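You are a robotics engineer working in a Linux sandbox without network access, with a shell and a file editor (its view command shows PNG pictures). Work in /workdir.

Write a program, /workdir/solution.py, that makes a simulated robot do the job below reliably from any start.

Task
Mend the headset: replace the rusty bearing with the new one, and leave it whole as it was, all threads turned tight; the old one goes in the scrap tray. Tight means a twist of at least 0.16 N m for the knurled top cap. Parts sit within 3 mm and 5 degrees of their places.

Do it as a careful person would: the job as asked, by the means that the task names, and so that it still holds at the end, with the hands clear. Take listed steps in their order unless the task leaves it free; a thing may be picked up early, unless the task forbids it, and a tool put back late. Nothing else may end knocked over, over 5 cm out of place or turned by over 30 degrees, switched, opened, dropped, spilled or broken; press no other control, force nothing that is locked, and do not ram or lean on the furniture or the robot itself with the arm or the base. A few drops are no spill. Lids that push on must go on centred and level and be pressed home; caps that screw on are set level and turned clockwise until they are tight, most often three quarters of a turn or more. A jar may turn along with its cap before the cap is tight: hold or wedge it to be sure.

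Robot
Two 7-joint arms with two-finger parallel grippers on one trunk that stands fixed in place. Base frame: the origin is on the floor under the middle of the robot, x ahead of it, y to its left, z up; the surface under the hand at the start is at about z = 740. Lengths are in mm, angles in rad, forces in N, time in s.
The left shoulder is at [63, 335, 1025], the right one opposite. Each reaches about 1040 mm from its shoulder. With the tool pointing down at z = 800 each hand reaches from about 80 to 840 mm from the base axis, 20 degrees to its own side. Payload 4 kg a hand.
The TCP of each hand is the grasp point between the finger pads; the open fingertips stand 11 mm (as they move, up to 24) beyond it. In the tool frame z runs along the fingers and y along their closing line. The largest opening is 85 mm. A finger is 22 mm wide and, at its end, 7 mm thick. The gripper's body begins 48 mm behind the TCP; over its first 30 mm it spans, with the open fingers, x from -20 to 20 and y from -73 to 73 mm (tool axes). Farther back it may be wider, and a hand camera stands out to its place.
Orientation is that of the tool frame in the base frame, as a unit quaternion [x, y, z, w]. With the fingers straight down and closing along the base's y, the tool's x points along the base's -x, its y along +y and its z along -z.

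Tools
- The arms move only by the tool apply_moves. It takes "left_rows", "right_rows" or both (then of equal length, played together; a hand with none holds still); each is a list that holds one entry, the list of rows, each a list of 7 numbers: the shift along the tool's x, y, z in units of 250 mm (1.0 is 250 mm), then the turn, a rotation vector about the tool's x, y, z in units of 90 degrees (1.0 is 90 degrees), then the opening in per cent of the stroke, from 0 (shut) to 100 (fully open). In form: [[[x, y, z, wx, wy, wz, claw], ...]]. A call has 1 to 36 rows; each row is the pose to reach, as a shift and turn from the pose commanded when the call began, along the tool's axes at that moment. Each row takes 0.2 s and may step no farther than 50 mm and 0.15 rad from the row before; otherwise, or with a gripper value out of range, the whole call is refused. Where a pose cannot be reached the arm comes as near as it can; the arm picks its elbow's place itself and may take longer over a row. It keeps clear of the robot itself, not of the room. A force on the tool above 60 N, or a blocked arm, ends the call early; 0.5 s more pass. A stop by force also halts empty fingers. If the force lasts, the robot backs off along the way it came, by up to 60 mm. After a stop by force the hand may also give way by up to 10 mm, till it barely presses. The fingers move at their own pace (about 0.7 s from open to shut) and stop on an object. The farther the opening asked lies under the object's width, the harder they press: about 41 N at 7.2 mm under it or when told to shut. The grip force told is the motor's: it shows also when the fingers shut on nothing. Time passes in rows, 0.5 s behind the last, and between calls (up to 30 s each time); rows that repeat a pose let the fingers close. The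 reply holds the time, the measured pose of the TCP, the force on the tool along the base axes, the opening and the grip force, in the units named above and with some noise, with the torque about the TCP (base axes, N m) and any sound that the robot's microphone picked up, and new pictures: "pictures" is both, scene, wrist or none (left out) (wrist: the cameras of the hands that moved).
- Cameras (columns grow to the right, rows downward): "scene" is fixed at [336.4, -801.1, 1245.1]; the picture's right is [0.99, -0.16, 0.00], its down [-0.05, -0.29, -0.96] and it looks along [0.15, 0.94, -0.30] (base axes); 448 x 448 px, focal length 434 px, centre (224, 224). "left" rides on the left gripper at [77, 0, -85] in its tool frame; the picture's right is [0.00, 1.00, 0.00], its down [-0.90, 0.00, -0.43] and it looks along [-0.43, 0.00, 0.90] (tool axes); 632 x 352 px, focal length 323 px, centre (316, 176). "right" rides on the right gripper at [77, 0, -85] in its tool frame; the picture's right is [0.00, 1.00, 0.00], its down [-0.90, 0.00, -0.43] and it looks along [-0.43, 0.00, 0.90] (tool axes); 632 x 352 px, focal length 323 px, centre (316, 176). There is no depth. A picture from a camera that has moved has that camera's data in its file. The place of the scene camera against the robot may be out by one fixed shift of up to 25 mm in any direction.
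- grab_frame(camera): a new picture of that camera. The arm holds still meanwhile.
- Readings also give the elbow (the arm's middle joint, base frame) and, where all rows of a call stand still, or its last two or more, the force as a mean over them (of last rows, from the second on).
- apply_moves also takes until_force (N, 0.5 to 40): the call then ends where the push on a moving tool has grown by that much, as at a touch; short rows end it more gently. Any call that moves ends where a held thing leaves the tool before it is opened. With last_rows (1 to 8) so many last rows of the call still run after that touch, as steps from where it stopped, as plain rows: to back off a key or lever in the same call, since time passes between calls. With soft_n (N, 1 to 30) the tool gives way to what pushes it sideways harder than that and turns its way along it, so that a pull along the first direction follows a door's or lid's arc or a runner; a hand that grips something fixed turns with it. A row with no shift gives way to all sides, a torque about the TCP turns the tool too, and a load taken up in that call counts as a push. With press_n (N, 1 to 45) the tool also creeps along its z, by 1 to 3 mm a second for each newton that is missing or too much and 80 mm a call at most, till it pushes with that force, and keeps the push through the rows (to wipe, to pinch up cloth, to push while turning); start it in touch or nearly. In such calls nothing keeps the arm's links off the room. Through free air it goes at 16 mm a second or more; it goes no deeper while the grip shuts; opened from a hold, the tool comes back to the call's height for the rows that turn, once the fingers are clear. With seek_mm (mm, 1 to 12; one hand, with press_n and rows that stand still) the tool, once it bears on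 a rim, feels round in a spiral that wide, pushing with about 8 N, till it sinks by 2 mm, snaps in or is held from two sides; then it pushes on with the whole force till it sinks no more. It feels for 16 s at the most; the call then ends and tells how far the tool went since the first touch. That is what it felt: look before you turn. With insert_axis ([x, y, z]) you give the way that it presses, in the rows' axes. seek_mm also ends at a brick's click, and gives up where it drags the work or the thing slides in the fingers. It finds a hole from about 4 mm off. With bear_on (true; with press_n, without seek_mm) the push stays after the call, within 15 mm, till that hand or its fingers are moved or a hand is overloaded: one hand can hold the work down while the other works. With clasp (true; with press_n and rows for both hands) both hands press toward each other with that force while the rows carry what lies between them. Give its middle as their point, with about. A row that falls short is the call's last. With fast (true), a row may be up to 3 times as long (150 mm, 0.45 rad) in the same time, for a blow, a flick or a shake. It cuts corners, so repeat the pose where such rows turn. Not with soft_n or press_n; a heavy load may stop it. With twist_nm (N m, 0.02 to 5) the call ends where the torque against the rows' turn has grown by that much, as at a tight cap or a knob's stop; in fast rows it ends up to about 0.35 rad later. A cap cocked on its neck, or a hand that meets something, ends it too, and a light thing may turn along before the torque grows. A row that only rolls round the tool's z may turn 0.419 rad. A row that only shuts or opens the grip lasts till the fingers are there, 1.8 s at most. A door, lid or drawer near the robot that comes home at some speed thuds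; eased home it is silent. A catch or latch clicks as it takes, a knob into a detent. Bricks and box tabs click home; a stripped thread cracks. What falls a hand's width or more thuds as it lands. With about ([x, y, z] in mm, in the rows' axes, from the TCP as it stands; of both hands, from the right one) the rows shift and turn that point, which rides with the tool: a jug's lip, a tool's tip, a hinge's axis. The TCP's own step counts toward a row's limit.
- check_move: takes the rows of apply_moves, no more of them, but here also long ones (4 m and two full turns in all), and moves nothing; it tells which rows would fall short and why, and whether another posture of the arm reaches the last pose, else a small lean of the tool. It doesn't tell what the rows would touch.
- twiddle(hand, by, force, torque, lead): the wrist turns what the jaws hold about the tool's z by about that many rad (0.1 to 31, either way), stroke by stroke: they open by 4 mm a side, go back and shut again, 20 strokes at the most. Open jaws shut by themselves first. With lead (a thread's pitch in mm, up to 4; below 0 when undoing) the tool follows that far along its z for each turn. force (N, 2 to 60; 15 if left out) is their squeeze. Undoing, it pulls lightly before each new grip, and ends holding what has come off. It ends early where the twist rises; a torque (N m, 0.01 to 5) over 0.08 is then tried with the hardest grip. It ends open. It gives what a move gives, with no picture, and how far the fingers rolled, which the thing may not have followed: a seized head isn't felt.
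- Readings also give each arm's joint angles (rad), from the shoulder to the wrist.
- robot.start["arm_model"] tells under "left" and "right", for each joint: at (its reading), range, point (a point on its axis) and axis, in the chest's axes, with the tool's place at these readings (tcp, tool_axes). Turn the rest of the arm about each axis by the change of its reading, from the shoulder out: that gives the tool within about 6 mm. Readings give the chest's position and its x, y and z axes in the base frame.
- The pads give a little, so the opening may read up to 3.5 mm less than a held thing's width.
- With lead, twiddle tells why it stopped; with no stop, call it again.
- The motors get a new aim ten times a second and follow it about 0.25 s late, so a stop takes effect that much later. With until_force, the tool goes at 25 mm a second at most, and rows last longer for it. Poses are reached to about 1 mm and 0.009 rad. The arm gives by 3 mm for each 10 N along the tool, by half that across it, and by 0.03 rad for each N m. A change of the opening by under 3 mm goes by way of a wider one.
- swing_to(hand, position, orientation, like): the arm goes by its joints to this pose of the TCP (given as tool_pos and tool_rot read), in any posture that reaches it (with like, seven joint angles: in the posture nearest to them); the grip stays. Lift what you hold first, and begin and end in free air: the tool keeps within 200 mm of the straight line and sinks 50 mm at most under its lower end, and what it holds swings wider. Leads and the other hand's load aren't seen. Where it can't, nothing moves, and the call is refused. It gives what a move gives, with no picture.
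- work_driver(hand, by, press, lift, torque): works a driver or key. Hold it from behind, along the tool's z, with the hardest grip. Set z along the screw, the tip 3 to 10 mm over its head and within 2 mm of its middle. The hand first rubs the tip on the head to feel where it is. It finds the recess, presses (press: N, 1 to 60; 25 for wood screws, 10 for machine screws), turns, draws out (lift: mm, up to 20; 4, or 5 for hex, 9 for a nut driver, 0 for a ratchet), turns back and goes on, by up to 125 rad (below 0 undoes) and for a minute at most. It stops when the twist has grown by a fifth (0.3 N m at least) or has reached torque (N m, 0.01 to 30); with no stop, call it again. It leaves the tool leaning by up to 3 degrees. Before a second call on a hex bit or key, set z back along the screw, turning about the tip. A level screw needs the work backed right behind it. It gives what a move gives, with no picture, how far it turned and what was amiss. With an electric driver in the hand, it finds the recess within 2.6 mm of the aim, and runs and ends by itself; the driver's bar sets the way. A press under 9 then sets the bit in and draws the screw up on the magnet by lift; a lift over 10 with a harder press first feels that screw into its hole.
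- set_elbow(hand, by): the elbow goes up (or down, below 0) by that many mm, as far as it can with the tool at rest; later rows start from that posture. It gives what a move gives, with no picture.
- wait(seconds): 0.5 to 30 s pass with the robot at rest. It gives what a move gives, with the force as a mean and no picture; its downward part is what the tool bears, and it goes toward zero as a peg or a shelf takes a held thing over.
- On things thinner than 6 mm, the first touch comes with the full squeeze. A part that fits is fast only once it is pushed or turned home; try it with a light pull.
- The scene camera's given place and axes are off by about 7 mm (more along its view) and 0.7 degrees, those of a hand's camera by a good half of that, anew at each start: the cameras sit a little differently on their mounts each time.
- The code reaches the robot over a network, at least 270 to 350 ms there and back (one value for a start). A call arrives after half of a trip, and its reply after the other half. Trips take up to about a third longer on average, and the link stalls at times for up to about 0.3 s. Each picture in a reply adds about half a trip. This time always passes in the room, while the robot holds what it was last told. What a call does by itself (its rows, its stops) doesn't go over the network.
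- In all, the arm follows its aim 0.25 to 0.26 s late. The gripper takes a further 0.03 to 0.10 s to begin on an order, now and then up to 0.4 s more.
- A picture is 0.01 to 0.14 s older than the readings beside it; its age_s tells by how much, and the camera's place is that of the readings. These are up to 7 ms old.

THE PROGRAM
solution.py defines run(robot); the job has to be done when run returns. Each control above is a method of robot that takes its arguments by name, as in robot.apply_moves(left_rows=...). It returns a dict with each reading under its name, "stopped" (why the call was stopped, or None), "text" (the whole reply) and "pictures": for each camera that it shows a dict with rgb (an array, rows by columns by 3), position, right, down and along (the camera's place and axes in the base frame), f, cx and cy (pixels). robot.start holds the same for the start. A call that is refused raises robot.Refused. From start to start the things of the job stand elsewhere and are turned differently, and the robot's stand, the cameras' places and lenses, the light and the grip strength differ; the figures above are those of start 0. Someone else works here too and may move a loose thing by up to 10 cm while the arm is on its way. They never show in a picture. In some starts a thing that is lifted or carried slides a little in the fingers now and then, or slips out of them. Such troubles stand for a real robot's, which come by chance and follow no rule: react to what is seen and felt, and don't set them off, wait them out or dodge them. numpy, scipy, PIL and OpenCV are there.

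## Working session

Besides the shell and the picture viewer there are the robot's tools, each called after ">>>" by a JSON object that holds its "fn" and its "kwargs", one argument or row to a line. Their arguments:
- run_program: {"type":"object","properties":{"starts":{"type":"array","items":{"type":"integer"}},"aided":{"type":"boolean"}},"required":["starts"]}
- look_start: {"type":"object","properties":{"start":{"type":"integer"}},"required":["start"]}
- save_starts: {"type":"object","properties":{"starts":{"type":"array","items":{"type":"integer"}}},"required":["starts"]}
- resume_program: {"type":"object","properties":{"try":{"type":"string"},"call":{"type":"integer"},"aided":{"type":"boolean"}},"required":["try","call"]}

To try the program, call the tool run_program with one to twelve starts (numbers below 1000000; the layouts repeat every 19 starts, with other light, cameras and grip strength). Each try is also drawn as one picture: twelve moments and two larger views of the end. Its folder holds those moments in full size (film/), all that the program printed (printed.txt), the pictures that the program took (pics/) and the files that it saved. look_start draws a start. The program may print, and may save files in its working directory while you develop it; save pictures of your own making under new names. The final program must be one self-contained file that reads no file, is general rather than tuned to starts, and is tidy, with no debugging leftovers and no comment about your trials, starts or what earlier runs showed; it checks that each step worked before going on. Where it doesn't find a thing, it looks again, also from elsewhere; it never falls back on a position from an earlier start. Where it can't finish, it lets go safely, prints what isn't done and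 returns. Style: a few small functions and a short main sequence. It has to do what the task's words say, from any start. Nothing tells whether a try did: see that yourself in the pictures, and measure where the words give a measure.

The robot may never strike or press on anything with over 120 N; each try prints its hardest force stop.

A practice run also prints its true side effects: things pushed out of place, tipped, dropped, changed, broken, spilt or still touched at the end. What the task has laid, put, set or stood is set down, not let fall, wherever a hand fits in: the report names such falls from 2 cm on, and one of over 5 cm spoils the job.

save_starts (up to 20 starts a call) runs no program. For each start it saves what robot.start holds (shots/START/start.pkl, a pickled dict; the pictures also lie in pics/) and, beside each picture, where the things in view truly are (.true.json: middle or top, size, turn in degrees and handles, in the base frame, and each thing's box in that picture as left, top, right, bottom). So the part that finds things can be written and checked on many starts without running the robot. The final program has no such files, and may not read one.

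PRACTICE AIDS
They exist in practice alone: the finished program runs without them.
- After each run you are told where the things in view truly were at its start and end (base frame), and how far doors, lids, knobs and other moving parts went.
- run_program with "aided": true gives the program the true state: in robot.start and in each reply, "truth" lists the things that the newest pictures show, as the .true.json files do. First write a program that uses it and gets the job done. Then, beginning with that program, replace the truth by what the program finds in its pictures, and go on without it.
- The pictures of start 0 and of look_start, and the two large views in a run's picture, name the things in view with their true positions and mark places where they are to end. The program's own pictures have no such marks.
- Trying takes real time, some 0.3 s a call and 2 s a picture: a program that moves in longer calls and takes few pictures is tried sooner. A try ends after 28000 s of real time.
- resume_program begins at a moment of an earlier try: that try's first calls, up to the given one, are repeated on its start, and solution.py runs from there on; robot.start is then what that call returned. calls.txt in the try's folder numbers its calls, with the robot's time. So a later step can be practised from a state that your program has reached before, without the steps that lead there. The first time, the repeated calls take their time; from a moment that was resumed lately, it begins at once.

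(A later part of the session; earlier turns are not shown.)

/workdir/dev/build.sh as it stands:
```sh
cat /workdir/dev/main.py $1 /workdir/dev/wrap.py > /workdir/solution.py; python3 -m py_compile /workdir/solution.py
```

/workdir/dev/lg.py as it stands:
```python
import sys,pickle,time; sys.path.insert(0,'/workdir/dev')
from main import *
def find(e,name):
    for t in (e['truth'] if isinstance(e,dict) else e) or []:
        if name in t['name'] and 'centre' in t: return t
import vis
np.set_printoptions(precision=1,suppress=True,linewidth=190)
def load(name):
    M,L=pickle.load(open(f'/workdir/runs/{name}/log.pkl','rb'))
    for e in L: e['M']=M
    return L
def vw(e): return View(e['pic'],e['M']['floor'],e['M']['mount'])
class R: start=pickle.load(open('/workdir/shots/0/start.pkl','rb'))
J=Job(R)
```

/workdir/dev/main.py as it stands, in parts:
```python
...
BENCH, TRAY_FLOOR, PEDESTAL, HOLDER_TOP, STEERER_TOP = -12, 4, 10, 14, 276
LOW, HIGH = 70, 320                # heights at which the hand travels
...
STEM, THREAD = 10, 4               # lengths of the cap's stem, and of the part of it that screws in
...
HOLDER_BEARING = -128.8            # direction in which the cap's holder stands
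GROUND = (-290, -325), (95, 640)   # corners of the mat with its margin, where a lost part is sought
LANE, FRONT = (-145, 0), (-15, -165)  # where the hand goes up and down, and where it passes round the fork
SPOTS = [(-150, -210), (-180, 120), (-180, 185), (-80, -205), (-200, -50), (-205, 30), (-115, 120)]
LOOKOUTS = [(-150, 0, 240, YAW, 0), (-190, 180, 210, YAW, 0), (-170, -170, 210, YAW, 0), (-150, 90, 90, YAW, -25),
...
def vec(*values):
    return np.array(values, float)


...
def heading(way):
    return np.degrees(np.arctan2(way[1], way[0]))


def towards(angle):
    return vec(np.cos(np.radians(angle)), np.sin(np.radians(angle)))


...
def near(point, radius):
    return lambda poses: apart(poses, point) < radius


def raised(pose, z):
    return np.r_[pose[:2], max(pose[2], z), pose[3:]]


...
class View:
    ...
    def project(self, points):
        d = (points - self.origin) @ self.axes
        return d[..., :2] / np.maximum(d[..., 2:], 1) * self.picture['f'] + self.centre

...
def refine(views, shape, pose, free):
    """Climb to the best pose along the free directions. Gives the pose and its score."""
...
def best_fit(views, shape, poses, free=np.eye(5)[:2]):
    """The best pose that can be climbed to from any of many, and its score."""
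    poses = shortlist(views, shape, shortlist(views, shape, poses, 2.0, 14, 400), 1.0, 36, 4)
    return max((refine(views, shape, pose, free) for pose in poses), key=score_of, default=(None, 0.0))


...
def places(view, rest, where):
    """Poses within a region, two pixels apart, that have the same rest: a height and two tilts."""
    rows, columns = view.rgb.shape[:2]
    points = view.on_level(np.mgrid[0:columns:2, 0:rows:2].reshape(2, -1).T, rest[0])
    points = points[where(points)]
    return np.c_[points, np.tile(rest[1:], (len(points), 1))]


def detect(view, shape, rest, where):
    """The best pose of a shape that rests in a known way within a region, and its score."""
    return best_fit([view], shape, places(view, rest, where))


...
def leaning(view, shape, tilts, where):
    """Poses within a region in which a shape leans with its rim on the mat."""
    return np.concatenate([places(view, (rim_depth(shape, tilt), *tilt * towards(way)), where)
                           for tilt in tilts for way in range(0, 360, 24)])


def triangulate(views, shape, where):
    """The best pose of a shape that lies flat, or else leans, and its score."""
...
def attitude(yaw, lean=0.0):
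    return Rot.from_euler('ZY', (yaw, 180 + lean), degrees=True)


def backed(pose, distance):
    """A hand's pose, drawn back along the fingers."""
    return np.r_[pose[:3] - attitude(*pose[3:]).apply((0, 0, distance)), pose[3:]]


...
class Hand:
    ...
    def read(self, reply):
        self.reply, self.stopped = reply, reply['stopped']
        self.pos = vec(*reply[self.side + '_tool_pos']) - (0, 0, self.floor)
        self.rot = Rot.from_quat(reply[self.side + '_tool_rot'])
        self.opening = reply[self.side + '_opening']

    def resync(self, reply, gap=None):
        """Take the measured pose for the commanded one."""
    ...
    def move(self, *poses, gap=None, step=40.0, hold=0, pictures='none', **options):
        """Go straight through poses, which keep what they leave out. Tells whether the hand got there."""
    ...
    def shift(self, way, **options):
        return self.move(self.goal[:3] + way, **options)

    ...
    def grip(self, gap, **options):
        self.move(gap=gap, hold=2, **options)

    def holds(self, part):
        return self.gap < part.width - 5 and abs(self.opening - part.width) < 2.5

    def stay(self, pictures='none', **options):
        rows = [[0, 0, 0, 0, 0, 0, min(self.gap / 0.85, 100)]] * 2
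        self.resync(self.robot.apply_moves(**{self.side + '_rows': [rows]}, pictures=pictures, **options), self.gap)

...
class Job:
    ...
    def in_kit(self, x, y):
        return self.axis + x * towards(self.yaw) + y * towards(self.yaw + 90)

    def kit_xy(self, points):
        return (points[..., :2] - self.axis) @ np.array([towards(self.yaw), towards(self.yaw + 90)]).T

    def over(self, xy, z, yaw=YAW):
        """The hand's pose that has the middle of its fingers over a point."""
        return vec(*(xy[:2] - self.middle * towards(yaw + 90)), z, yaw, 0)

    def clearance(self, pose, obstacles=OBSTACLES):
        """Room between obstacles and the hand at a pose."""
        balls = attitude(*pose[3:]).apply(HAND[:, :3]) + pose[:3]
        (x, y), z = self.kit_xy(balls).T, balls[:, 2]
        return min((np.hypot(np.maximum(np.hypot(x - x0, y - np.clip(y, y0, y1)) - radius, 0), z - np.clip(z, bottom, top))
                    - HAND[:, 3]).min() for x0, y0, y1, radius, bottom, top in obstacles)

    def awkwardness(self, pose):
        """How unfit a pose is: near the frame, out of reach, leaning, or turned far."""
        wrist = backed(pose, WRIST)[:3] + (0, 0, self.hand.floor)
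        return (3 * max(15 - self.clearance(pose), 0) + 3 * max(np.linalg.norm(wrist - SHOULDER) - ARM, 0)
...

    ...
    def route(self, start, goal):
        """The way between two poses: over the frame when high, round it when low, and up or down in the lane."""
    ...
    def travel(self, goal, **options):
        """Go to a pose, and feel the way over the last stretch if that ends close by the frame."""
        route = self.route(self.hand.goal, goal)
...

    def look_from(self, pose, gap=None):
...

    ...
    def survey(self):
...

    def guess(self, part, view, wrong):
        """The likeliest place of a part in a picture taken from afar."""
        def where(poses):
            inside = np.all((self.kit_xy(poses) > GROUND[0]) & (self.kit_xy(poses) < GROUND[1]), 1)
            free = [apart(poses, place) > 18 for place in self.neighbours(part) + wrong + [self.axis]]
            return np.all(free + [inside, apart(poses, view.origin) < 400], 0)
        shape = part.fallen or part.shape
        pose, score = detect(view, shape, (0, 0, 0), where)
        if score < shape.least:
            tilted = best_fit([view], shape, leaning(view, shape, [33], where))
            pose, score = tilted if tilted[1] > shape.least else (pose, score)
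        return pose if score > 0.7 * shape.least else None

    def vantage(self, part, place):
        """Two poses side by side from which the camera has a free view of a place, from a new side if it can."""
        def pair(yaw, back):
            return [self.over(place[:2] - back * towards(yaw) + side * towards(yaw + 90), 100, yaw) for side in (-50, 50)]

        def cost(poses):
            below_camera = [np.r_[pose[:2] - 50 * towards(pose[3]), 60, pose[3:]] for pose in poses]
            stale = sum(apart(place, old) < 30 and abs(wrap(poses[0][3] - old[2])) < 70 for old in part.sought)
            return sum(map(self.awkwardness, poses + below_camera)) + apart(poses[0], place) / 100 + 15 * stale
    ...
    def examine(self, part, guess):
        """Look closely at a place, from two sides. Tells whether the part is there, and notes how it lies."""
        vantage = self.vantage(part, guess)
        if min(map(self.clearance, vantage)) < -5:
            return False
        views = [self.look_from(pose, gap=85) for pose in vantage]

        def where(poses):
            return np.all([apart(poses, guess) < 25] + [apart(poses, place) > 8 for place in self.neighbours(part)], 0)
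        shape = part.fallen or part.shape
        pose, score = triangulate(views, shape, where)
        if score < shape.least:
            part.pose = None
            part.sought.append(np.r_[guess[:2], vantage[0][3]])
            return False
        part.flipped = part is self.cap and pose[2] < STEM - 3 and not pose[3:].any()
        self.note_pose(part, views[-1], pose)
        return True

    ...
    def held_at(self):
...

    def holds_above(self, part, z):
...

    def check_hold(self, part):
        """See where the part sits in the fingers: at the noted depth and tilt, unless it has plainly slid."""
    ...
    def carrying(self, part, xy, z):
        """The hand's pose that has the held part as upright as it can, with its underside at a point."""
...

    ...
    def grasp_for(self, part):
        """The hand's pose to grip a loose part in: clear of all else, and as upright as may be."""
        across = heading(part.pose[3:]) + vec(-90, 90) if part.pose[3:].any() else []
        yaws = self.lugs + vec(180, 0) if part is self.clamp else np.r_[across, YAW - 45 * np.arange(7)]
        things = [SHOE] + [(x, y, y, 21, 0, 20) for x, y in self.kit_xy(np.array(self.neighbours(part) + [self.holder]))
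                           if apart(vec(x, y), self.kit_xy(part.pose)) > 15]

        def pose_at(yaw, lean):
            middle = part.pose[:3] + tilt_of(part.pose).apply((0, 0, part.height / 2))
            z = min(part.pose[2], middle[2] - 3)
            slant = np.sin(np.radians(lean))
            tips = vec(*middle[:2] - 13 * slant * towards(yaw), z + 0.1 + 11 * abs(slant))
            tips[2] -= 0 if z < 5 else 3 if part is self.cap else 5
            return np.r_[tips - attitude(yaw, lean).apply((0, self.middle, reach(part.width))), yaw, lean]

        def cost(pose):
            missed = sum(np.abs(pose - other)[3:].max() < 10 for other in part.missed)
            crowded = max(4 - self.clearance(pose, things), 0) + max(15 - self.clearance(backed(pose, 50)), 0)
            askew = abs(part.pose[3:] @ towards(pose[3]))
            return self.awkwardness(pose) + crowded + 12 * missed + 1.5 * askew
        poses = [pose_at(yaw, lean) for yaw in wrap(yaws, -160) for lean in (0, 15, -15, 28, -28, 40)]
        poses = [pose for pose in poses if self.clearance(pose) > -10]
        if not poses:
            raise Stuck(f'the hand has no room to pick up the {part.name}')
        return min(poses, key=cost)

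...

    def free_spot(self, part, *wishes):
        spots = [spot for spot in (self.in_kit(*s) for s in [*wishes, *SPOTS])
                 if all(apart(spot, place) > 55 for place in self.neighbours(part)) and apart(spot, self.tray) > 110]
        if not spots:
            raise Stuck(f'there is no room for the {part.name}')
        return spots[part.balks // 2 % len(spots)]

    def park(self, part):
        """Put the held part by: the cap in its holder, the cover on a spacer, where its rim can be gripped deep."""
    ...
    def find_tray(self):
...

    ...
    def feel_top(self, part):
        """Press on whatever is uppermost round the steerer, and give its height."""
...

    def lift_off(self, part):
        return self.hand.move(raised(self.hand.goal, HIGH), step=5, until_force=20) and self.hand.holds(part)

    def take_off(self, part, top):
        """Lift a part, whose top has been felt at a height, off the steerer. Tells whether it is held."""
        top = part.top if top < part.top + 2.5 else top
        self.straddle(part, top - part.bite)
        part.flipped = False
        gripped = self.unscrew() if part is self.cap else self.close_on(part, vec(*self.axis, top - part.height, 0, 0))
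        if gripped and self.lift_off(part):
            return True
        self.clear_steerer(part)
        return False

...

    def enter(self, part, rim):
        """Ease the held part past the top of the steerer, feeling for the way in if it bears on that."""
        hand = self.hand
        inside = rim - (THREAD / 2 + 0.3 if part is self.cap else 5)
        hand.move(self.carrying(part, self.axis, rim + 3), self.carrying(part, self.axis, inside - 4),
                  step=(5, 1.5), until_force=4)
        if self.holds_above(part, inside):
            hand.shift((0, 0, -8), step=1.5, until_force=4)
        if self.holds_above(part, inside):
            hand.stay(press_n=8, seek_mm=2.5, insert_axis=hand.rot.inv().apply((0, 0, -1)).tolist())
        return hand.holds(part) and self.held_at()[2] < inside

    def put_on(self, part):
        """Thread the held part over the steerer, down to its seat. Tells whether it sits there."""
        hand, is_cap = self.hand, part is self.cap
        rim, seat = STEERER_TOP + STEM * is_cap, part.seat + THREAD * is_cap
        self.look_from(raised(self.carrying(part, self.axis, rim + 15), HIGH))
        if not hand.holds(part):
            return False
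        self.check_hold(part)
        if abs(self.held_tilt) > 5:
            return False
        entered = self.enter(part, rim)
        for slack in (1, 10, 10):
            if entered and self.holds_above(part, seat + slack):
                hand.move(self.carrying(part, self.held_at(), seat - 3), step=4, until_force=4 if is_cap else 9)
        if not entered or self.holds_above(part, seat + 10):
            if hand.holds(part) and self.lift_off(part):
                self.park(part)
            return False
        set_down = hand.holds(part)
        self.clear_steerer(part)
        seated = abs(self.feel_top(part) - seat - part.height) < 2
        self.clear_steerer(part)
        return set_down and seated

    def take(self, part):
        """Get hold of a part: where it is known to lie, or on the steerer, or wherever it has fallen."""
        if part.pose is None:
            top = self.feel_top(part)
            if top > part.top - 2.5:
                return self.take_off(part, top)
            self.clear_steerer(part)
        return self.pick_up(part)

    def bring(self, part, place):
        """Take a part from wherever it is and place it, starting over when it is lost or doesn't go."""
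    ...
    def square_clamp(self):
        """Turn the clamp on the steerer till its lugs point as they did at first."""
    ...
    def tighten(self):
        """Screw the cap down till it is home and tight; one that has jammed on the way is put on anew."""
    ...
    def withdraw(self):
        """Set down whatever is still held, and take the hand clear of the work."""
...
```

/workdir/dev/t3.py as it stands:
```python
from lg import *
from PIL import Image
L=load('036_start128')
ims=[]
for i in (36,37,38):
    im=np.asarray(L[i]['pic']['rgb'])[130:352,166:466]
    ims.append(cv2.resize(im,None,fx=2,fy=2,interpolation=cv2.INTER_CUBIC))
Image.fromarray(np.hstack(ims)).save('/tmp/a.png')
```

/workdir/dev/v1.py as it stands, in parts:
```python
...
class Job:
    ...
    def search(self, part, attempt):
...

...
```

View /workdir/runs/037_start128/film.png

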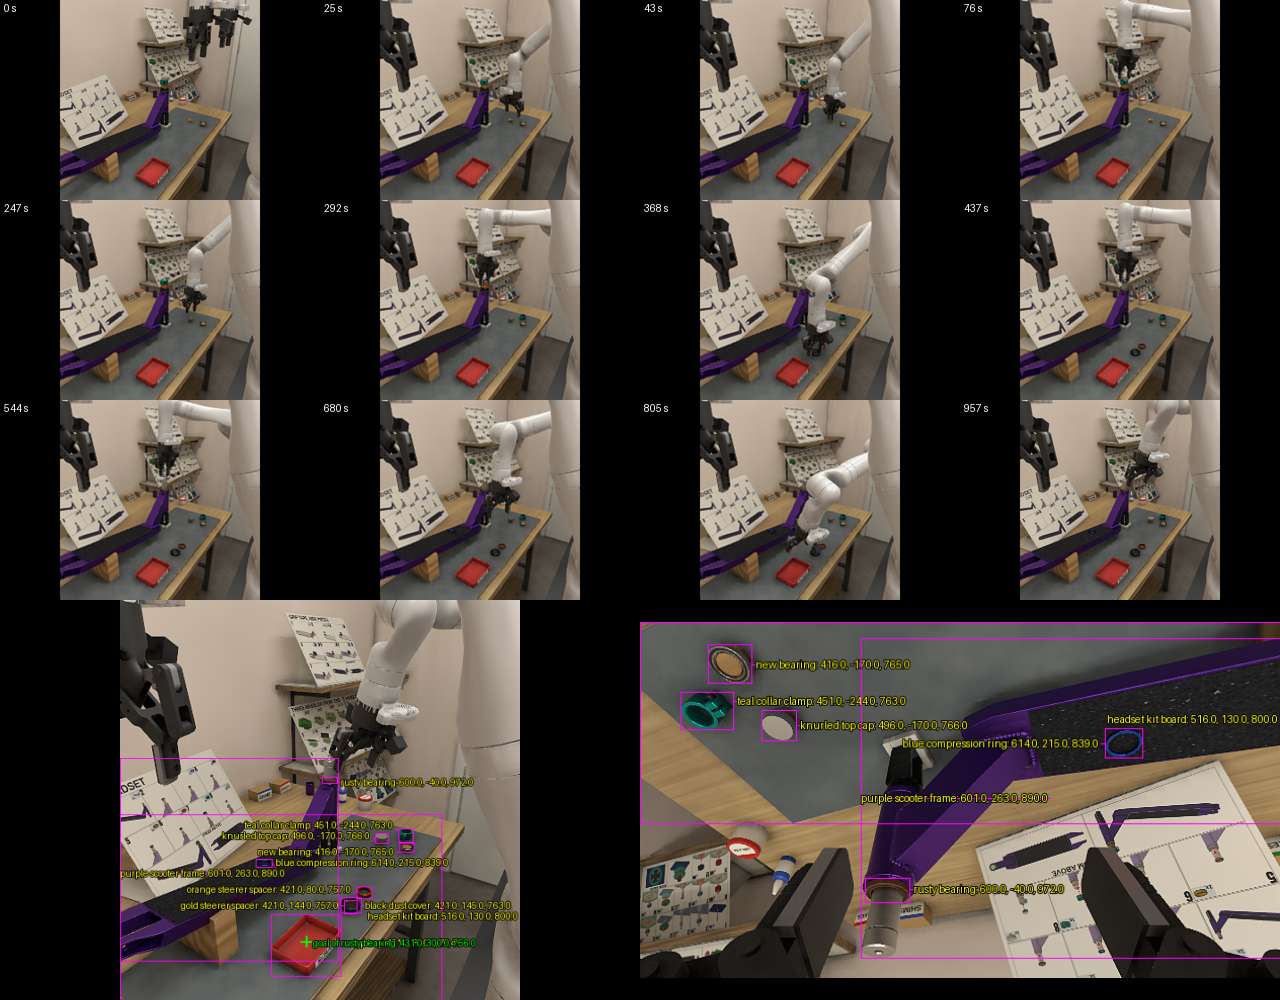

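```bash
cd /workdir; cat > dev/a.py <<'E'
from lg import *
L=load('037_start128')
ims=[L[i]['pic']['rgb'] for i in (57,58,60,61,63,64)]
im=np.vstack([np.hstack(ims[i:i+2]) for i in (0,2,4)]).astype(np.uint8)
cv2.imwrite('/workdir/view/a.png',im[...,::-1])
E
python3 dev/a.py; sed -n 333,345p runs/037_start128/trace.txt | cut -c1-200
```

```text
  #202 t725.2    [451.5, 240.8, 149.8] [-290.0, -0.0] F 0.5  op 85.1 j1 1.073   PIC63
  #203 t737.8    [489.2, -90.2, 319.4] [-154.8, -10.2] F 0.7  op 85.1 j1 0.562   
  #204 t742.5    [520.7, -138.9, 320.5] [-20.2, -20.4] F 0.9  op 85.1 j1 0.325   PIC64
  #205 t749.9    [480.4, -190.6, 250.5] [-120.1, 0.0] F 0.4  op 85.1 j1 0.314   PIC65
  #206 t758.4    [451.0, 89.7, 319.4] [-19.9, -20.1] F 0.5  op 85.1 j1 0.841   PIC66
  < guess = [688.5, 239.1, 0.0, 0.0, 0.0]
  > examine(compression ring,[688.5, 239.1, 0.0, 0.0, 0.0])
  < examine = False
    pose None flipped False TRUE None
 < locate = False
< pick_up = False
> feel_top(compression ring)
 #207 t763.9    [601.0, -40.4, 320.5] [-20.1, 0.1] F 0.9  op 32.3 j1 0.393   PIC67
```

View /workdir/view/a.png

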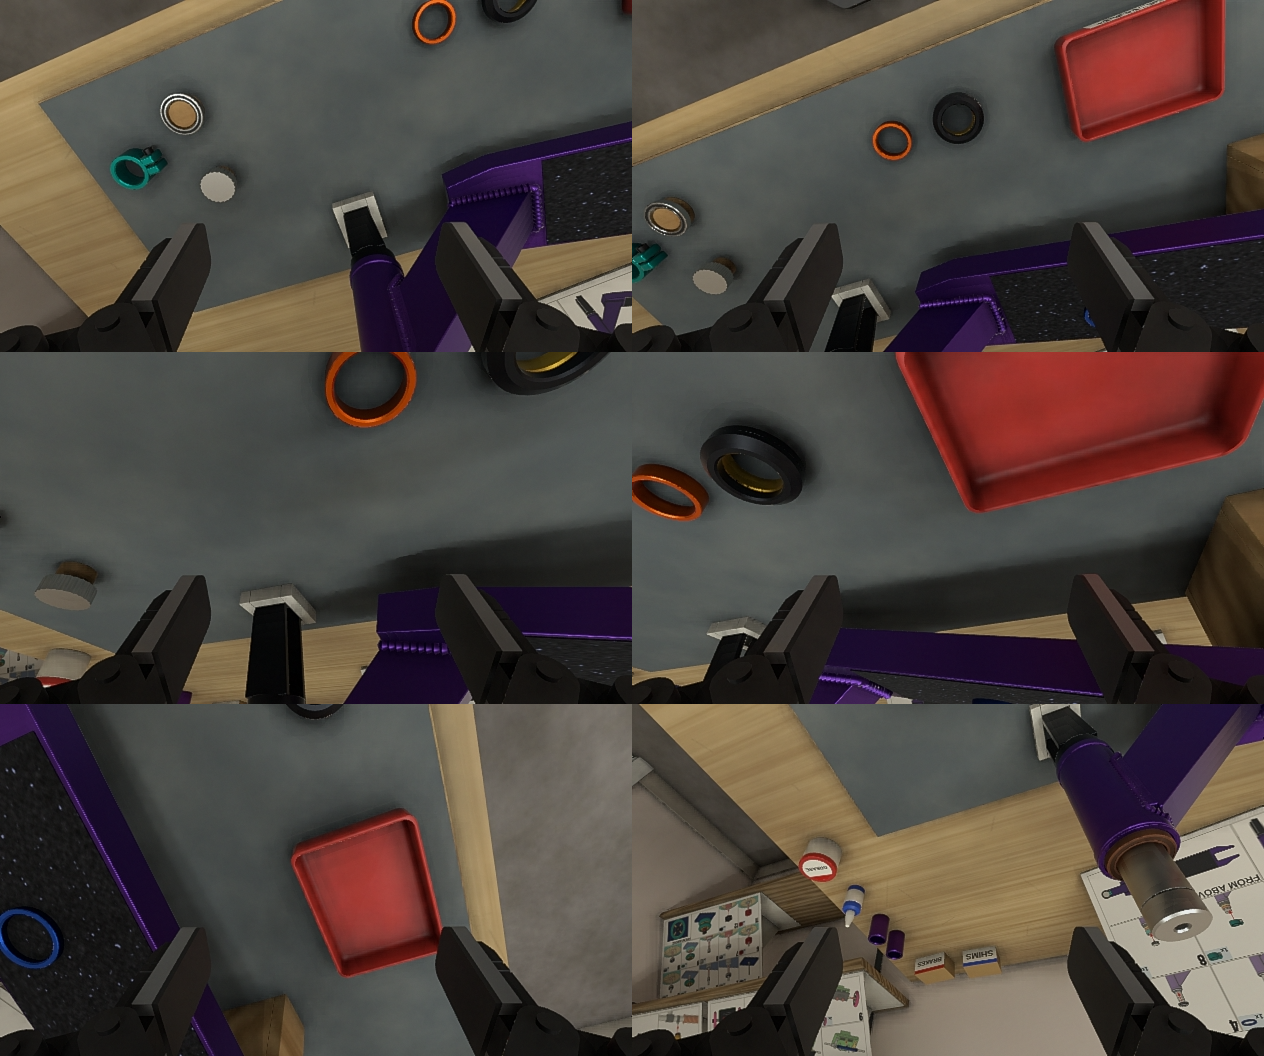

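```bash
cd /workdir; cat > dev/a.py <<'E'
from lg import *
L=load('037_start128')
M=L[0]['M']; print(M)
sh=J.ring.shape
idx=[i for i in range(57,len(L))]
good=[]
for i in idx:
    v=vw(L[i]); p,s=detect(v,sh,(84,0,0),near(vec(614,215),25))
    if s>0.25: print(i,p,round(s,2)); good.append(v)
p,s=refine(good,sh,vec(614,215,84,0,0),np.diag((1,1,1,3,3)))
print(p,s)
# deck corner points by eye overlay
ims=[]
for i in (58,63,66,57):
    v=vw(L[i]); im=v.rgb.astype(np.uint8).copy()
    ax=M['axis']
    for x in (-46,46):
        for y in range(160,600,20):
            q=v.project(vec(ax[0]+x,ax[1]+y,p[2]+np.tan(np.radians(p[3]))*(y-255)))
            cv2.circle(im,tuple(np.round(q).astype(int).tolist()),1,(255,255,0),-1)
    ims.append(im)
im=np.vstack([np.hstack(ims[i:i+2]) for i in (0,2)])
cv2.imwrite('/workdir/view/a.png',im[...,::-1])
E
python3 dev/a.py
```

```text
{'mount': array([-2.8,  2.4,  0.5, -0.5,  0.1,  0.1]), 'floor': np.float64(751.8850063468445), 'axis': array([601.2, -40. ])}
63 [616.6 214.8  84.    0.    0. ] 0.38
66 [616.8 215.3  84.    0.    0. ] 0.63
67 [615.8 215.1  84.    0.    0. ] 0.44
74 [615.7 213.9  84.    0.    0. ] 0.39
77 [616.6 215.   84.    0.    0. ] 0.63
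78 [615.  214.9  84.    0.    0. ] 0.41
85 [615.2 213.9  84.    0.    0. ] 0.4
88 [616.3 215.5  84.    0.    0. ] 0.64
[615.  215.3  86.2   9.4  -3.8] 0.5356240495176781
```

View /workdir/view/a.png

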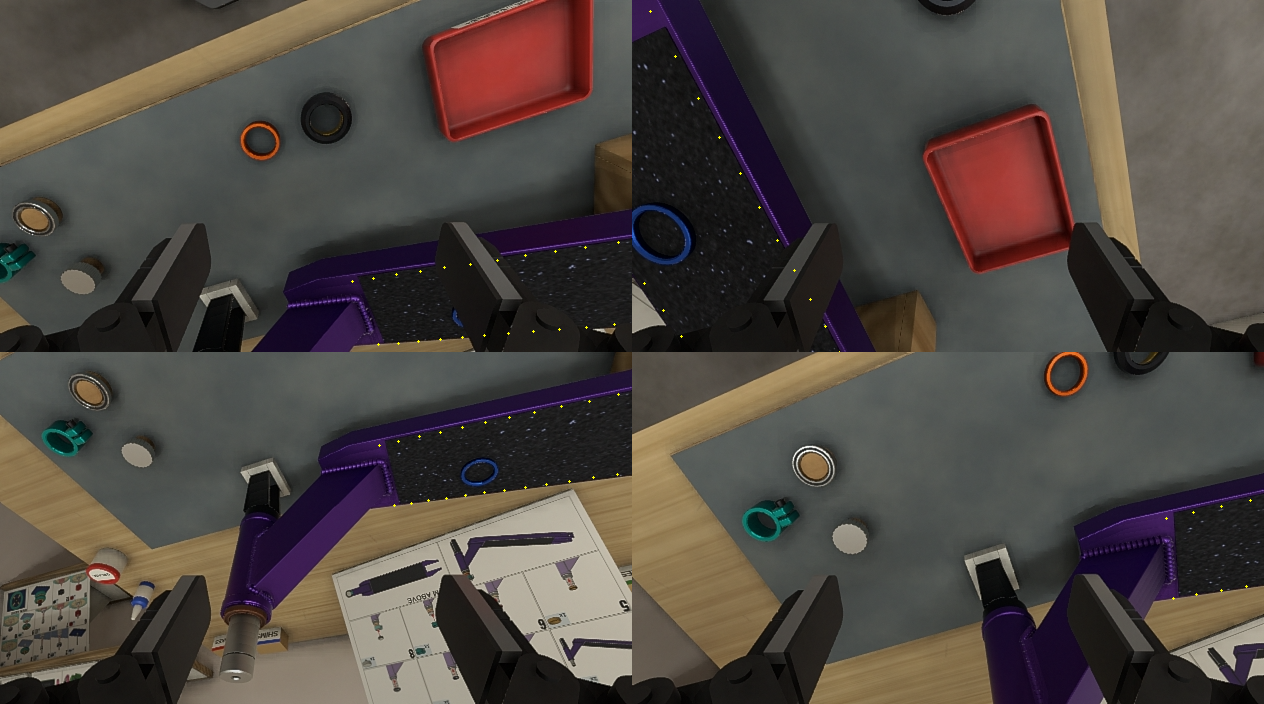

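```bash
cd /workdir; cat > dev/a.py <<'E'
import glob,re,numpy as np
for f in sorted(glob.glob('runs/0[23]*_start*/trace.txt')):
    L=open(f).read().split('\n')
    ax=None
    for i,l in enumerate(L):
        m=re.search(r'axis \[([-\d.]+), ([-\d.]+)\]',l)
        if m: ax=np.array([float(m[1]),float(m[2])])
        if 'held thing left' in l and ax is not None:
            p=re.search(r'\[([-\d.]+), ([-\d.]+), ([-\d.]+)\]',l); p=np.array([float(x) for x in p.groups()]); p[:2]-=ax
            part=[re.search(r'> \w+\(([a-z ]+)',x) for x in L[:i]]; part=[x[1] for x in part if x][-1]
            res='?'
            for j in range(i,len(L)):
                q=re.search(r'pose \[([-\d.]+), ([-\d.]+), ([-\d.]+), ([-\d.]+), ([-\d.]+)\] flipped (\w+)',L[j])
                if q: res=f'({float(q[1])-ax[0]:.0f},{float(q[2])-ax[1]:.0f},{float(q[3]):.0f}) tilt {np.hypot(float(q[4]),float(q[5])):.0f} {q[6][0]}'; break
                if '> take_off' in L[j] or '> enter' in L[j]: res='steerer'; break
            print(f[5:17].ljust(13),part[:8].ljust(9),p.round().astype(int),'->',res)
E
python3 dev/a.py
```

```text
020_start6/t  new bear  [-51 -23  29] -> (-48,-23,10) tilt 0 F
021_start0/t  rusty be  [-142  268  190] -> ?
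021_start3/t  gold spa  [  1  -1 303] -> steerer
021_start5/t  rusty be  [-130   -1  235] -> (-107,53,-0) tilt 0 F
024_start0/t  compress  [  1  -1 315] -> steerer
027_start2/t  new bear  [-250    1   40] -> steerer
028_start35/  rusty be  [-146    0  228] -> (-203,-148,12) tilt 35 F
028_start59/  top cap   [-104 -130   61] -> (-113,-111,10) tilt 34 F
029_start35/  rusty be  [-151   49   69] -> (-150,19,0) tilt 0 F
032_start106  rusty be  [-177  325   40] -> (-175,327,4) tilt 0 F
032_start107  top cap   [-146    1  267] -> (-212,27,0) tilt 0 T
032_start111  rusty be  [-111    0  320] -> (-108,12,0) tilt 0 F
032_start112  rusty be  [  1  -1 272] -> steerer
032_start112  compress  [  0   0 316] -> steerer
035_start113  rusty be  [-145    0  100] -> (-128,37,0) tilt 0 F
035_start114  top cap   [-144    2  157] -> (-150,-80,0) tilt 0 T
035_start119  rusty be  [ -1  -1 306] -> steerer
036_start127  gold spa  [  0   1 309] -> steerer
036_start140  rusty be  [-147    2  218] -> (-131,29,0) tilt 0 F
037_start101  dust cov  [  0   1 299] -> steerer
037_start107  compress  [-21  -2 322] -> (-32,-96,0) tilt 0 F
037_start128  compress  [  0   0 320] -> ?
```

```bash
cd /workdir; cp dev/main.py dev/v7.py; cat > dev/ed.py <<'E'
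import re
s=open('dev/main.py').read()
def rep(a,b):
    global s
    assert s.count(a)==1,(s.count(a),a)
    s=s.replace(a,b)
rep("""GROUND = (-290, -325), (95, 640)   # corners of the mat with its margin, where a lost part is sought
""","""GROUND = (-290, -325), (95, 640)   # corners of the mat with its margin, where a lost part is sought
DECK, DECK_TILT = 49, 8            # height of the deck's plane at the steerer, and its rise toward the tail
""")
rep("""        self.opening = reply[self.side + '_opening']
""","""        self.opening = reply[self.side + '_opening']
        self.force, self.torque = vec(*reply[self.side + '_ft_force']), vec(*reply[self.side + '_ft_torque'])
""")
rep("""    def stay(self, pictures='none', **options):
        rows = [[0, 0, 0, 0, 0, 0, min(self.gap / 0.85, 100)]] * 2
""","""    def stay(self, count=2, pictures='none', **options):
        rows = [[0, 0, 0, 0, 0, 0, min(self.gap / 0.85, 100)]] * count
""")
rep("""    def guess(self, part, view, wrong):
""","""    def on_deck(self, view, where):
        \"\"\"Poses within a region in which a part lies flat on the deck.\"\"\"
        def strip(y):
            rest = (DECK + y * np.tan(np.radians(DECK_TILT)), *DECK_TILT * towards(self.yaw))
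            return places(view, rest, lambda poses: where(poses) & np.all(abs(self.kit_xy(poses) - (0, y)) < (45, 15), 1))
        return np.concatenate([strip(y) for y in range(185, 560, 30)])

    def guess(self, part, view, wrong):
""")
rep("""        pose, score = detect(view, shape, (0, 0, 0), where)
        if score < shape.least:
            tilted = best_fit([view], shape, leaning(view, shape, [33], where))
            pose, score = tilted if tilted[1] > shape.least else (pose, score)
""","""        pose, score = detect(view, shape, (0, 0, 0), where)
        if score < shape.least:
            other = best_fit([view], shape, np.r_[leaning(view, shape, [33], where), self.on_deck(view, where)])
            pose, score = other if other[1] > shape.least else (pose, score)
""")
rep("""            return [self.over(place[:2] - back * towards(yaw) + side * towards(yaw + 90), 100, yaw) for side in (-50, 50)]
""","""            return [self.over(place[:2] - back * towards(yaw) + side * towards(yaw + 90), place[2] + 100, yaw)
                    for side in (-50, 50)]
""")
rep("""np.r_[pose[:2] - 50 * towards(pose[3]), 60, pose[3:]]""","""pose - (*50 * towards(pose[3]), 40, 0, 0)""")
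rep("""        pose, score = triangulate(views, shape, where)
        if score < shape.least:
            part.pose = None""","""        pose, score = max(triangulate(views, shape, where),
                          best_fit(views, shape, self.on_deck(views[-1], where), np.eye(5)[:3]), key=score_of)
        if score < shape.least:
            part.pose = None""")
rep("""        part.flipped = part is self.cap and pose[2] < STEM - 3 and not pose[3:].any()
""","""        part.flipped = part is self.cap and (pose[2] > DECK or pose[2] < STEM - 3 and not pose[3:].any())
""")
rep("""            tips[2] -= 0 if z < 5 else 3 if part is self.cap else 5
""","""            tips[2] -= (3 if part is self.cap else 5) if 5 <= z < DECK else 0
""")
rep("if self.clearance(pose) > -10]","if self.clearance(pose) > -12]")
rep("""    def free_spot(self, part, *wishes):
""","""    def shed(self, part):
        \"\"\"Lay down a part that has twisted in the fingers, to be picked up anew.\"\"\"
        hand, spot = self.hand, self.free_spot(part)
        self.travel(self.over(spot, LOW))
        hand.move(self.over(spot, 15), step=3, until_force=3)
        hand.grip(part.width + 25)
        hand.shift((0, 0, 50))
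        part.pose = vec(*spot, 0, 0, 0)

    def free_spot(self, part, *wishes):
""")
rep("""    def lift_off(self, part):
        return self.hand.move(raised(self.hand.goal, HIGH), step=5, until_force=20) and self.hand.holds(part)
""","""    def lift_off(self):
        return self.hand.move(raised(self.hand.goal, HIGH), step=5, until_force=20)
""")
rep("""        if gripped and self.lift_off(part):
            return True
""","""        if gripped and self.lift_off():
            return self.hand.holds(part)
""")
rep("if hand.holds(part) and self.lift_off(part):","if hand.holds(part) and self.lift_off():")
a=s.index("    def enter(self, part, rim):"); b=s.index("    def put_on(self, part):")
s=s[:a]+'''    def moment(self):
        """The torque on the hand about the middle of the held part."""
        return self.hand.torque - np.cross((self.held_at() - self.hand.pos) / 1000, self.hand.force)

    def enter(self, part, rim):
        """Ease the held part past the top of the steerer, stepping toward the side on which it bears on that."""
        hand, aim = self.hand, self.axis
        inside = rim - (THREAD / 2 + 0.3 if part is self.cap else 8)
        for tries in range(1, 10):
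            hand.move(self.carrying(part, aim, rim + 1), step=8, hold=3)
            unloaded = self.moment()
            hand.move(self.carrying(part, aim, inside - 4), step=1.2, until_force=2.5)
            if self.holds_above(part, inside):
                hand.stay(6, press_n=4)
            if not self.holds_above(part, inside):
                return hand.holds(part)
            if part is self.cap:  # its stem is too thin for the torque to tell, so go round in a spiral
                aim = self.axis + 0.5 * np.sqrt(tries) * towards(137.5 * tries)
            else:
                aim = self.held_at()[:2] + 0.7 * towards(heading(self.moment() - unloaded) + 90)
        return False

'''+s[b:]
rep("""        if part.pose is None:
            top = self.feel_top(part)
""","""        if self.hand.opening > self.hand.gap + 2 and self.clearance(self.hand.goal) > 0:
            self.shed(part)
        if part.pose is None:
            top = self.feel_top(part)
""")
open('dev/main.py','w').write(s)
E
python3 dev/ed.py && cat > dev/a.py <<'E'
from lg import *
L=load('037_start128')
M=L[0]['M']; J.axis=M['axis']; J.holder=J.axis+(-105,-130); J.tray=J.axis+(-170,340)
J.hand.floor=M['floor']
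for i in (57,58,63,66):
    t=time.time(); v=vw(L[i])
    print(i,[(p.name[:5],J.guess(p,v,[])) for p in (J.ring,J.rusty,J.cap,J.gold)],round(time.time()-t,1))
g=J.guess(J.ring,vw(L[66]),[])
print(J.vantage(J.ring,g)); 
print(best_fit([vw(L[63]),vw(L[66])],J.ring.shape,J.on_deck(vw(L[66]),near(g,25)),np.eye(5)[:3]))
J.ring.pose=g; gr=J.grasp_for(J.ring); print(gr,J.clearance(gr)); 
for r in J.route(J.vantage(J.ring,g)[1],backed(gr,50)): print(r)
print()
for r in J.route(backed(gr,50),J.over(J.in_kit(-180,185),40)): print(r)
E
python3 dev/a.py
```

```text
57 [('compr', None), ('rusty', None), ('top c', array([ 501.2, -176.8,    0. ,    0. ,    0. ])), ('gold ', None)] 13.5
58 [('compr', None), ('rusty', None), ('top c', array([ 503. , -185.7,    0. ,    0. ,    0. ])), ('gold ', None)] 13.6
63 [('compr', array([618. , 217.3,  83.4,   8. ,   0. ])), ('rusty', None), ('top c', None), ('gold ', None)] 18.5
66 [('compr', array([688.5, 239.1,   0. ,   0. ,   0. ])), ('rusty', None), ('top c', array([ 501. , -180.8,    0. ,    0. ,    0. ])), ('gold ', None)] 4.0
[array([ 708.1,  146.8,  100. , -290. ,    0. ]), array([ 614.1,  181. ,  100. , -290. ,    0. ])]
(None, 0.0)Traceback (most recent call last):
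  File "/workdir/dev/a.py", line 11, in <module>
    J.ring.pose=g; gr=J.grasp_for(J.ring); print(gr,J.clearance(gr));
                      ~~~~~~~~~~~^^^^^^^^
  File "/workdir/dev/main.py", line 792, in grasp_for
    raise Stuck(f'the hand has no room to pick up the {part.name}')
main.Stuck: the hand has no room to pick up the compression ring
```

```bash
cd /workdir; cat > dev/ed.py <<'E'
s=open('dev/main.py').read()
def rep(a,b):
    global s
    assert s.count(a)==1,(s.count(a),a)
    s=s.replace(a,b)
rep("""        pose, score = detect(view, shape, (0, 0, 0), where)
        if score < shape.least:
            other = best_fit([view], shape, np.r_[leaning(view, shape, [33], where), self.on_deck(view, where)])
            pose, score = other if other[1] > shape.least else (pose, score)
""","""        pose, score = max(detect(view, shape, (0, 0, 0), where), best_fit([view], shape, self.on_deck(view, where)),
                          key=score_of)
        if score < shape.least:
            tilted = best_fit([view], shape, leaning(view, shape, [33], where))
            pose, score = tilted if tilted[1] > shape.least else (pose, score)
""")
open('dev/main.py','w').write(s)
E
python3 dev/ed.py; python3 dev/a.py; cat > dev/b.py <<'E'
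from lg import *
import glob
# false deck detections in lookout pictures
for name in ['037_start128','036_start128','035_start114','036_start140']:
    L=load(name); M=L[0]['M']; J.axis=M['axis']
    idx=[i for i,e in enumerate(L) if e['ctx'] and e['ctx'][-1].startswith('locate') and e['opening']>80][:12]
    for i in idx:
        v=vw(L[i]); P=J.on_deck(v,near(v.origin,400))
        if len(P): print(name,i,len(P),[(p.name[:5],round(float(best_fit([v],p.fallen or p.shape,P)[1]),2)) for p in J.parts])
E
python3 dev/b.py
```

```text
57 [('compr', None), ('rusty', None), ('top c', array([ 501.2, -176.8,    0. ,    0. ,    0. ])), ('gold ', None)] 10.6
58 [('compr', None), ('rusty', None), ('top c', array([ 503. , -185.7,    0. ,    0. ,    0. ])), ('gold ', None)] 12.1
63 [('compr', array([618. , 217.3,  83.4,   8. ,   0. ])), ('rusty', None), ('top c', None), ('gold ', None)] 11.1
66 [('compr', array([617.8, 216. ,  83.4,   8. ,   0. ])), ('rusty', None), ('top c', array([ 501. , -180.8,    0. ,    0. ,    0. ])), ('gold ', None)] 4.3
[array([ 637.5,  123.7,  183.4, -290. ,    0. ]), array([ 543.5,  157.9,  183.4, -290. ,    0. ])]
(array([615.6, 215.9,  85.4,   8. ,   0. ]), np.float64(0.5820554524864641))
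[617.8 211.  108.4 -90.   28. ] -9.204132143229844
[ 543.5  157.9  183.4 -290.     0. ]
[617.8 187.5 152.5 -90.   28. ]

[617.8 187.5 152.5 -90.   28. ]
[421.2 145.   70.  -20.    0. ]
037_start128 9 1414 [('rusty', 0.0), ('new b', 0.24), ('compr', 0.0), ('dust ', 0.18), ('gold ', 0.0), ('orang', 0.0), ('clamp', 0.0), ('top c', 0.0)]
037_start128 57 1482 [('rusty', 0.0), ('new b', 0.24), ('compr', 0.0), ('dust ', 0.18), ('gold ', 0.0), ('orang', 0.0), ('clamp', 0.0), ('top c', 0.0)]
037_start128 58 4496 [('rusty', 0.0), ('new b', 0.24), ('compr', 0.0), ('dust ', 0.19), ('gold ', 0.0), ('orang', 0.0), ('clamp', 0.0), ('top c', 0.0)]
037_start128 60 996 [('rusty', 0.0), ('new b', 0.0), ('compr', 0.0), ('dust ', 0.0), ('gold ', 0.0), ('orang', 0.0), ('clamp', 0.0), ('top c', 0.0)]
037_start128 61 1360 [('rusty', 0.0), ('new b', 0.0), ('compr', 0.0), ('dust ', 0.0), ('gold ', 0.0), ('orang', 0.0), ('clamp', 0.0), ('top c', 0.0)]
037_start128 63 8178 [('rusty', 0.0), ('new b', 0.29), ('compr', 0.51), ('dust ', 0.22), ('gold ', 0.0), ('orang', 0.0), ('clamp', 0.0), ('top c', 0.1)]
037_start128 66 3881 [('rusty', 0.0), ('new b', 0.15), ('compr', 0.69), ('dust ', 0.3), ('gold ', 0.0), ('orang', 0.0), ('clamp', 0.0), ('top c', 0.06)]
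037_start128 68 1502 [('rusty', 0.0), ('new b', 0.24), ('compr', 0.0), ('dust ', 0.18), ('gold ', 0.0), ('orang', 0.0), ('clamp', 0.0), ('top c', 0.0)]
036_start128 9 1428 [('rusty', 0.0), ('new b', 0.23), ('compr', 0.0), ('dust ', 0.19), ('gold ', 0.0), ('orang', 0.0), ('clamp', 0.0), ('top c', 0.0)]
036_start128 39 1490 [('rusty', 0.0), ('new b', 0.24), ('compr', 0.0), ('dust ', 0.18), ('gold ', 0.0), ('orang', 0.0), ('clamp', 0.0), ('top c', 0.0)]
036_start128 40 4455 [('rusty', 0.0), ('new b', 0.24), ('compr', 0.0), ('dust ', 0.2), ('gold ', 0.0), ('orang', 0.0), ('clamp', 0.0), ('top c', 0.0)]
036_start128 42 1045 [('rusty', 0.0), ('new b', 0.0), ('compr', 0.0), ('dust ', 0.0), ('gold ', 0.0), ('orang', 0.0), ('clamp', 0.0), ('top c', 0.0)]
036_start128 43 1377 [('rusty', 0.0), ('new b', 0.0), ('compr', 0.0), ('dust ', 0.0), ('gold ', 0.0), ('orang', 0.0), ('clamp', 0.0), ('top c', 0.0)]
036_start128 45 8225 [('rusty', 0.0), ('new b', 0.2), ('compr', 0.0), ('dust ', 0.16), ('gold ', 0.0), ('orang', 0.0), ('clamp', 0.0), ('top c', 0.09)]
036_start128 48 3893 [('rusty', 0.0), ('new b', 0.25), ('compr', 0.0), ('dust ', 0.18), ('gold ', 0.0), ('orang', 0.0), ('clamp', 0.0), ('top c', 0.07)]
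036_start128 50 1506 [('rusty', 0.0), ('new b', 0.24), ('compr', 0.0), ('dust ', 0.18), ('gold ', 0.0), ('orang', 0.0), ('clamp', 0.0), ('top c', 0.0)]
035_start114 10 1552 [('rusty', 0.0), ('new b', 0.25), ('compr', 0.0), ('dust ', 0.19), ('gold ', 0.0), ('orang', 0.0), ('clamp', 0.0), ('top c', 0.0)]
035_start114 54 1532 [('rusty', 0.0), ('new b', 0.25), ('compr', 0.0), ('dust ', 0.21), ('gold ', 0.0), ('orang', 0.0), ('clamp', 0.0), ('top c', 0.0)]
036_start140 10 1582 [('rusty', 0.0), ('new b', 0.24), ('compr', 0.0), ('dust ', 0.18), ('gold ', 0.0), ('orang', 0.0), ('clamp', 0.0), ('top c', 0.0)]
036_start140 11 1569 [('rusty', 0.0), ('new b', 0.24), ('compr', 0.0), ('dust ', 0.18), ('gold ', 0.0), ('orang', 0.0), ('clamp', 0.0), ('top c', 0.0)]
036_start140 35 1740 [('rusty', 0.0), ('new b', 0.24), ('compr', 0.0), ('dust ', 0.18), ('gold ', 0.0), ('orang', 0.0), ('clamp', 0.0), ('top c', 0.0)]
```

```bash
cd /workdir; cat > dev/ed.py <<'E'
s=open('dev/main.py').read()
def rep(a,b):
    global s
    assert s.count(a)==1,(s.count(a),a)
    s=s.replace(a,b)
rep("""        def pose_at(yaw, lean):
            middle""","""        off_deck = vec(0, 0, 40 * (part.pose[2] > DECK), 0, 0)

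        def pose_at(yaw, lean):
            middle""")
rep("""> 15]

        off_deck""","""> 15]
        off_deck""")
rep("return self.awkwardness(pose) + crowded","return self.awkwardness(pose + off_deck) + crowded")
rep("if self.clearance(pose) > -12]","if self.clearance(pose + off_deck) > -10]")
open('dev/main.py','w').write(s)
E
python3 dev/ed.py; sed -i 's/^for i in (57,58,63,66):/for i in ():/' dev/a.py; cat >> dev/a.py <<'E'
for y in (175,200,300,400,500):
  for x in (-30,0,30):
    J.ring.pose=vec(*J.in_kit(x,y),49+y*.14,8,0); gr=J.grasp_for(J.ring); print(x,y,gr,round(J.clearance(gr)),round(J.awkwardness(gr+(0,0,40,0,0))),[round(J.awkwardness(p)) for p in J.vantage(J.ring,J.ring.pose)])
E
python3 dev/a.py; cat dev/build.sh; cat dev/t14.py | head -40
```

```text
[array([ 637.5,  123.7,  183.4, -290. ,    0. ]), array([ 543.5,  157.9,  183.4, -290. ,    0. ])]
(array([615.6, 215.9,  85.4,   8. ,   0. ]), np.float64(0.5820554524864641))
[617.8 211.  108.4 -90.   28. ] -9.204132143229844
[ 543.5  157.9  183.4 -290.     0. ]
[617.8 187.5 152.5 -90.   28. ]

[617.8 187.5 152.5 -90.   28. ]
[421.2 145.   70.  -20.    0. ]
-30 175 [571.2 134.6  96.  -65.    0. ] -11 11 [0, 38]
0 175 [601.2 134.6  96.  -90.    0. ] -11 48 [0, 94]
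30 175 [ 628.9  133.6   98.1 -155.    15. ] -13 48 [0, 152]
-30 200 [572.3 157.3 101.6 -65.   15. ] -11 5 [0, 97]
0 200 [601.2 157.1 101.6 -90.   15. ] -11 6 [0, 152]
30 200 [ 630.4  157.2  101.6 -110.    15. ] -11 6 [0, 208]
-30 300 [571.2 255.  116.  -90.   28. ] -1 10 [121, 10]
0 300 [601.2 255.  116.  -90.   28. ] -1 10 [184, 65]
30 300 [ 629.6  255.3  116.  -110.    28. ] -1 10 [260, 123]
-30 400 [571.2 353.3 129.2 -90.   40. ] 14 14 [340, 253]
0 400 [ 599.1  353.7  129.2 -110.    40. ] 14 14 [398, 302]
30 400 [ 629.1  353.7  129.2 -110.    40. ] 14 14 [458, 354]
-30 500 [ 569.1  453.7  143.2 -110.    40. ] 28 116 [576, 507]
0 500 [ 599.1  453.7  143.2 -110.    40. ] 28 169 [629, 552]
30 500 [ 629.1  453.7  143.2 -110.    40. ] 26 225 [683, 599]
cat /workdir/dev/main.py $1 /workdir/dev/wrap.py > /workdir/solution.py; python3 -m py_compile /workdir/solution.py
import sys,pickle,time; sys.path.insert(0,'dev')
from main import *
from t3 import find
np.set_printoptions(precision=1,suppress=True,linewidth=190)
class R: start=pickle.load(open('shots/0/start.pkl','rb'))
j=Job(R); KEY={'top cap': 'top cap', 'clamp': 'clamp', 'orange spacer': 'orange', 'gold spacer': 'gold', 'dust cover': 'dust', 'compression ring': 'compression', 'rusty bearing': 'rusty', 'new bearing': 'new bearing'}
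j.clamp.shape=Shape('teal',(17.2,22),[(18.95,21.5,FAR),(14.65,20.25,WHOLE),(14.0,1.75,FAR)])
data={}
for s in (1,7):
    M,L=pickle.load(open(f'runs/015_start{s}/log.pkl','rb'))
    depth={}
    for e in L:
        k=e['ctx'][-1]; part=next((p for p in j.parts if p.name in k),None)
        if not part: continue
        pos=vec(*e['pos'])-(0,0,M['floor'])
        if k.startswith('close_on'):
            z=float(k.split(',')[3]); depth[part]=pos[2]-z
        elif abs(e['opening']-part.width)<2.5 and part in depth:
            v=View(e['pic'],M['floor'],M['mount']); p=vec(*pos[:2],pos[2]-depth[part],0,0)
            data.setdefault(part,[]).append((v,p,e))
def ev(part,sh):
    out=[]
    for v,p,e in data[part]:
        q,sc=refine([v],sh,p); ray=np.r_[q[:3]-v.origin,0,0]
        d,sd=refine([v],sh,q,[(1,0,0,0,0),(0,1,0,0,0),ray/70]); out.append(d[2]-q[2])
        if part is j.clamp: print('lugs',round(lug_heading(v,q),1),find(e['truth'],'clamp')['yaw'],end=' ')
    print(part.name,np.array(out),round(sc,2))
for part in data: ev(part,part.shape)
sh=COVER
for rep in range(2):
    fits=[(v,refine([v],sh,p)[0]) for v,p,e in data[j.cover]]
    new=[]
    for r,h,side in sh.edges:
        best=max((np.mean([edge_score(v,Shape('teal',(0,0),[(r+dr,h+dh,side)]),q[None],0.8)[0] for v,q in fits]),r+dr,h+dh) for dr in np.arange(-.6,.61,.1) for dh in np.arange(-.75,.76,.25))
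        new.append((round(float(best[1]),2),round(float(best[2]),2),side)); print(new[-1],round(best[0],2))
    sh=Shape('black',sh.face,new); ev(j.cover,sh)
import vis
vis.montage([vis.draw(v,sh.edges,q,2,95) for v,q in fits[:3]],3,'view/a.png')
```

```bash
cd /workdir; cat > dev/ins2.py <<'E'


import json as _js
RNG = np.random.default_rng()
def trials(job, part, count, out):
    hand = job.hand; is_cap = part is job.cap; rim = STEERER_TOP + STEM * is_cap
    for n in range(count):
        for _ in range(8):
            if hand.holds(part) or job.take(part):
                if part.flipped: return
                job.look_from(raised(job.carrying(part, job.axis, rim + 15), HIGH))
                if hand.holds(part):
                    job.check_hold(part)
                    if abs(job.held_tilt) <= 5: break
                    job.park(part)
        else: return
        err = (0.8, 1.3)[n % 2] * towards(RNG.uniform(0, 360)); held0 = job.held.copy()
        t0, n0, axis = hand.reply['t'], job.robot.n, job.axis
        job.axis = axis + err
        entered = job.enter(part, rim); t1, n1 = hand.reply['t'], job.robot.n
        job.axis = axis
        at = np.round(job.held_at() - np.r_[job.axis, 0], 1).tolist()
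        goal = max(258, part.seat + 3)
        for _ in range(2):
            if entered and not is_cap and job.holds_above(part, goal + 3):
                hand.move(job.carrying(part, job.held_at(), goal), step=4, until_force=9)
        deep = np.round(job.held_at() - np.r_[job.axis, 0], 1).tolist()
        if hand.holds(part): job.lift_off()
        if hand.holds(part):
            hand.move(raised(hand.goal, HIGH), hold=1, pictures='wrist'); job.check_hold(part)
        print(_js.dumps(dict(part=part.name, err=np.round(err, 1).tolist(), calls=n1 - n0, n=n0, entered=bool(entered), at=at, deep=deep, dt=round(t1 - t0, 1), holds=bool(hand.holds(part)), op=hand.opening, tilt=round(float(job.held_tilt), 1), slide=np.round(job.held - held0, 1).tolist(), t=t1)), file=out, flush=True)
def to_deck(job, part):
    hand = job.hand
    for _ in range(4):
        if hand.holds(part) or job.take(part): break
    x, y = RNG.uniform(-25, 15), RNG.uniform(195, 270)
    xy = job.in_kit(x, y); z = DECK + y * 0.14
    def pose(z): return vec(*(vec(*xy, z) - attitude(-90, 15).apply(job.held)), -90, 15)
    job.travel(pose(z + 45)); hand.move(pose(z + 18), pose(z - 5), step=(8, 2), until_force=3)
    print('DECK', part.name, np.round(job.held_at(), 1), 'kit', round(x), round(y), 't', hand.reply['t'])
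    hand.grip(part.width + 14); hand.move(backed(hand.goal, 50))
def run(robot):
    job = Job(robot); out = open('ins.txt', 'w')
    job.survey()
    for part in [job.cap] + job.stack[::-1]: job.bring(part, job.park)
    job.find_tray()
    to_deck(job, job.rusty)
    try: job.bring(job.rusty, job.scrap)
    except Stuck as e: print('STUCK', e)
    print('deck done', job.hand.reply['t'])
    for part, n in [(job.new, 2), (job.ring, 4), (job.cover, 2), (job.gold, 2), (job.orange, 2), (job.clamp, 6), (job.cap, 10)]:
        if part is job.cap: job.square_clamp()
        trials(job, part, n, out)
        job.bring(part, job.put_on)
    job.tighten()
    job.withdraw()
E
sh dev/build.sh dev/ins2.py
```

```text
(no output)
```

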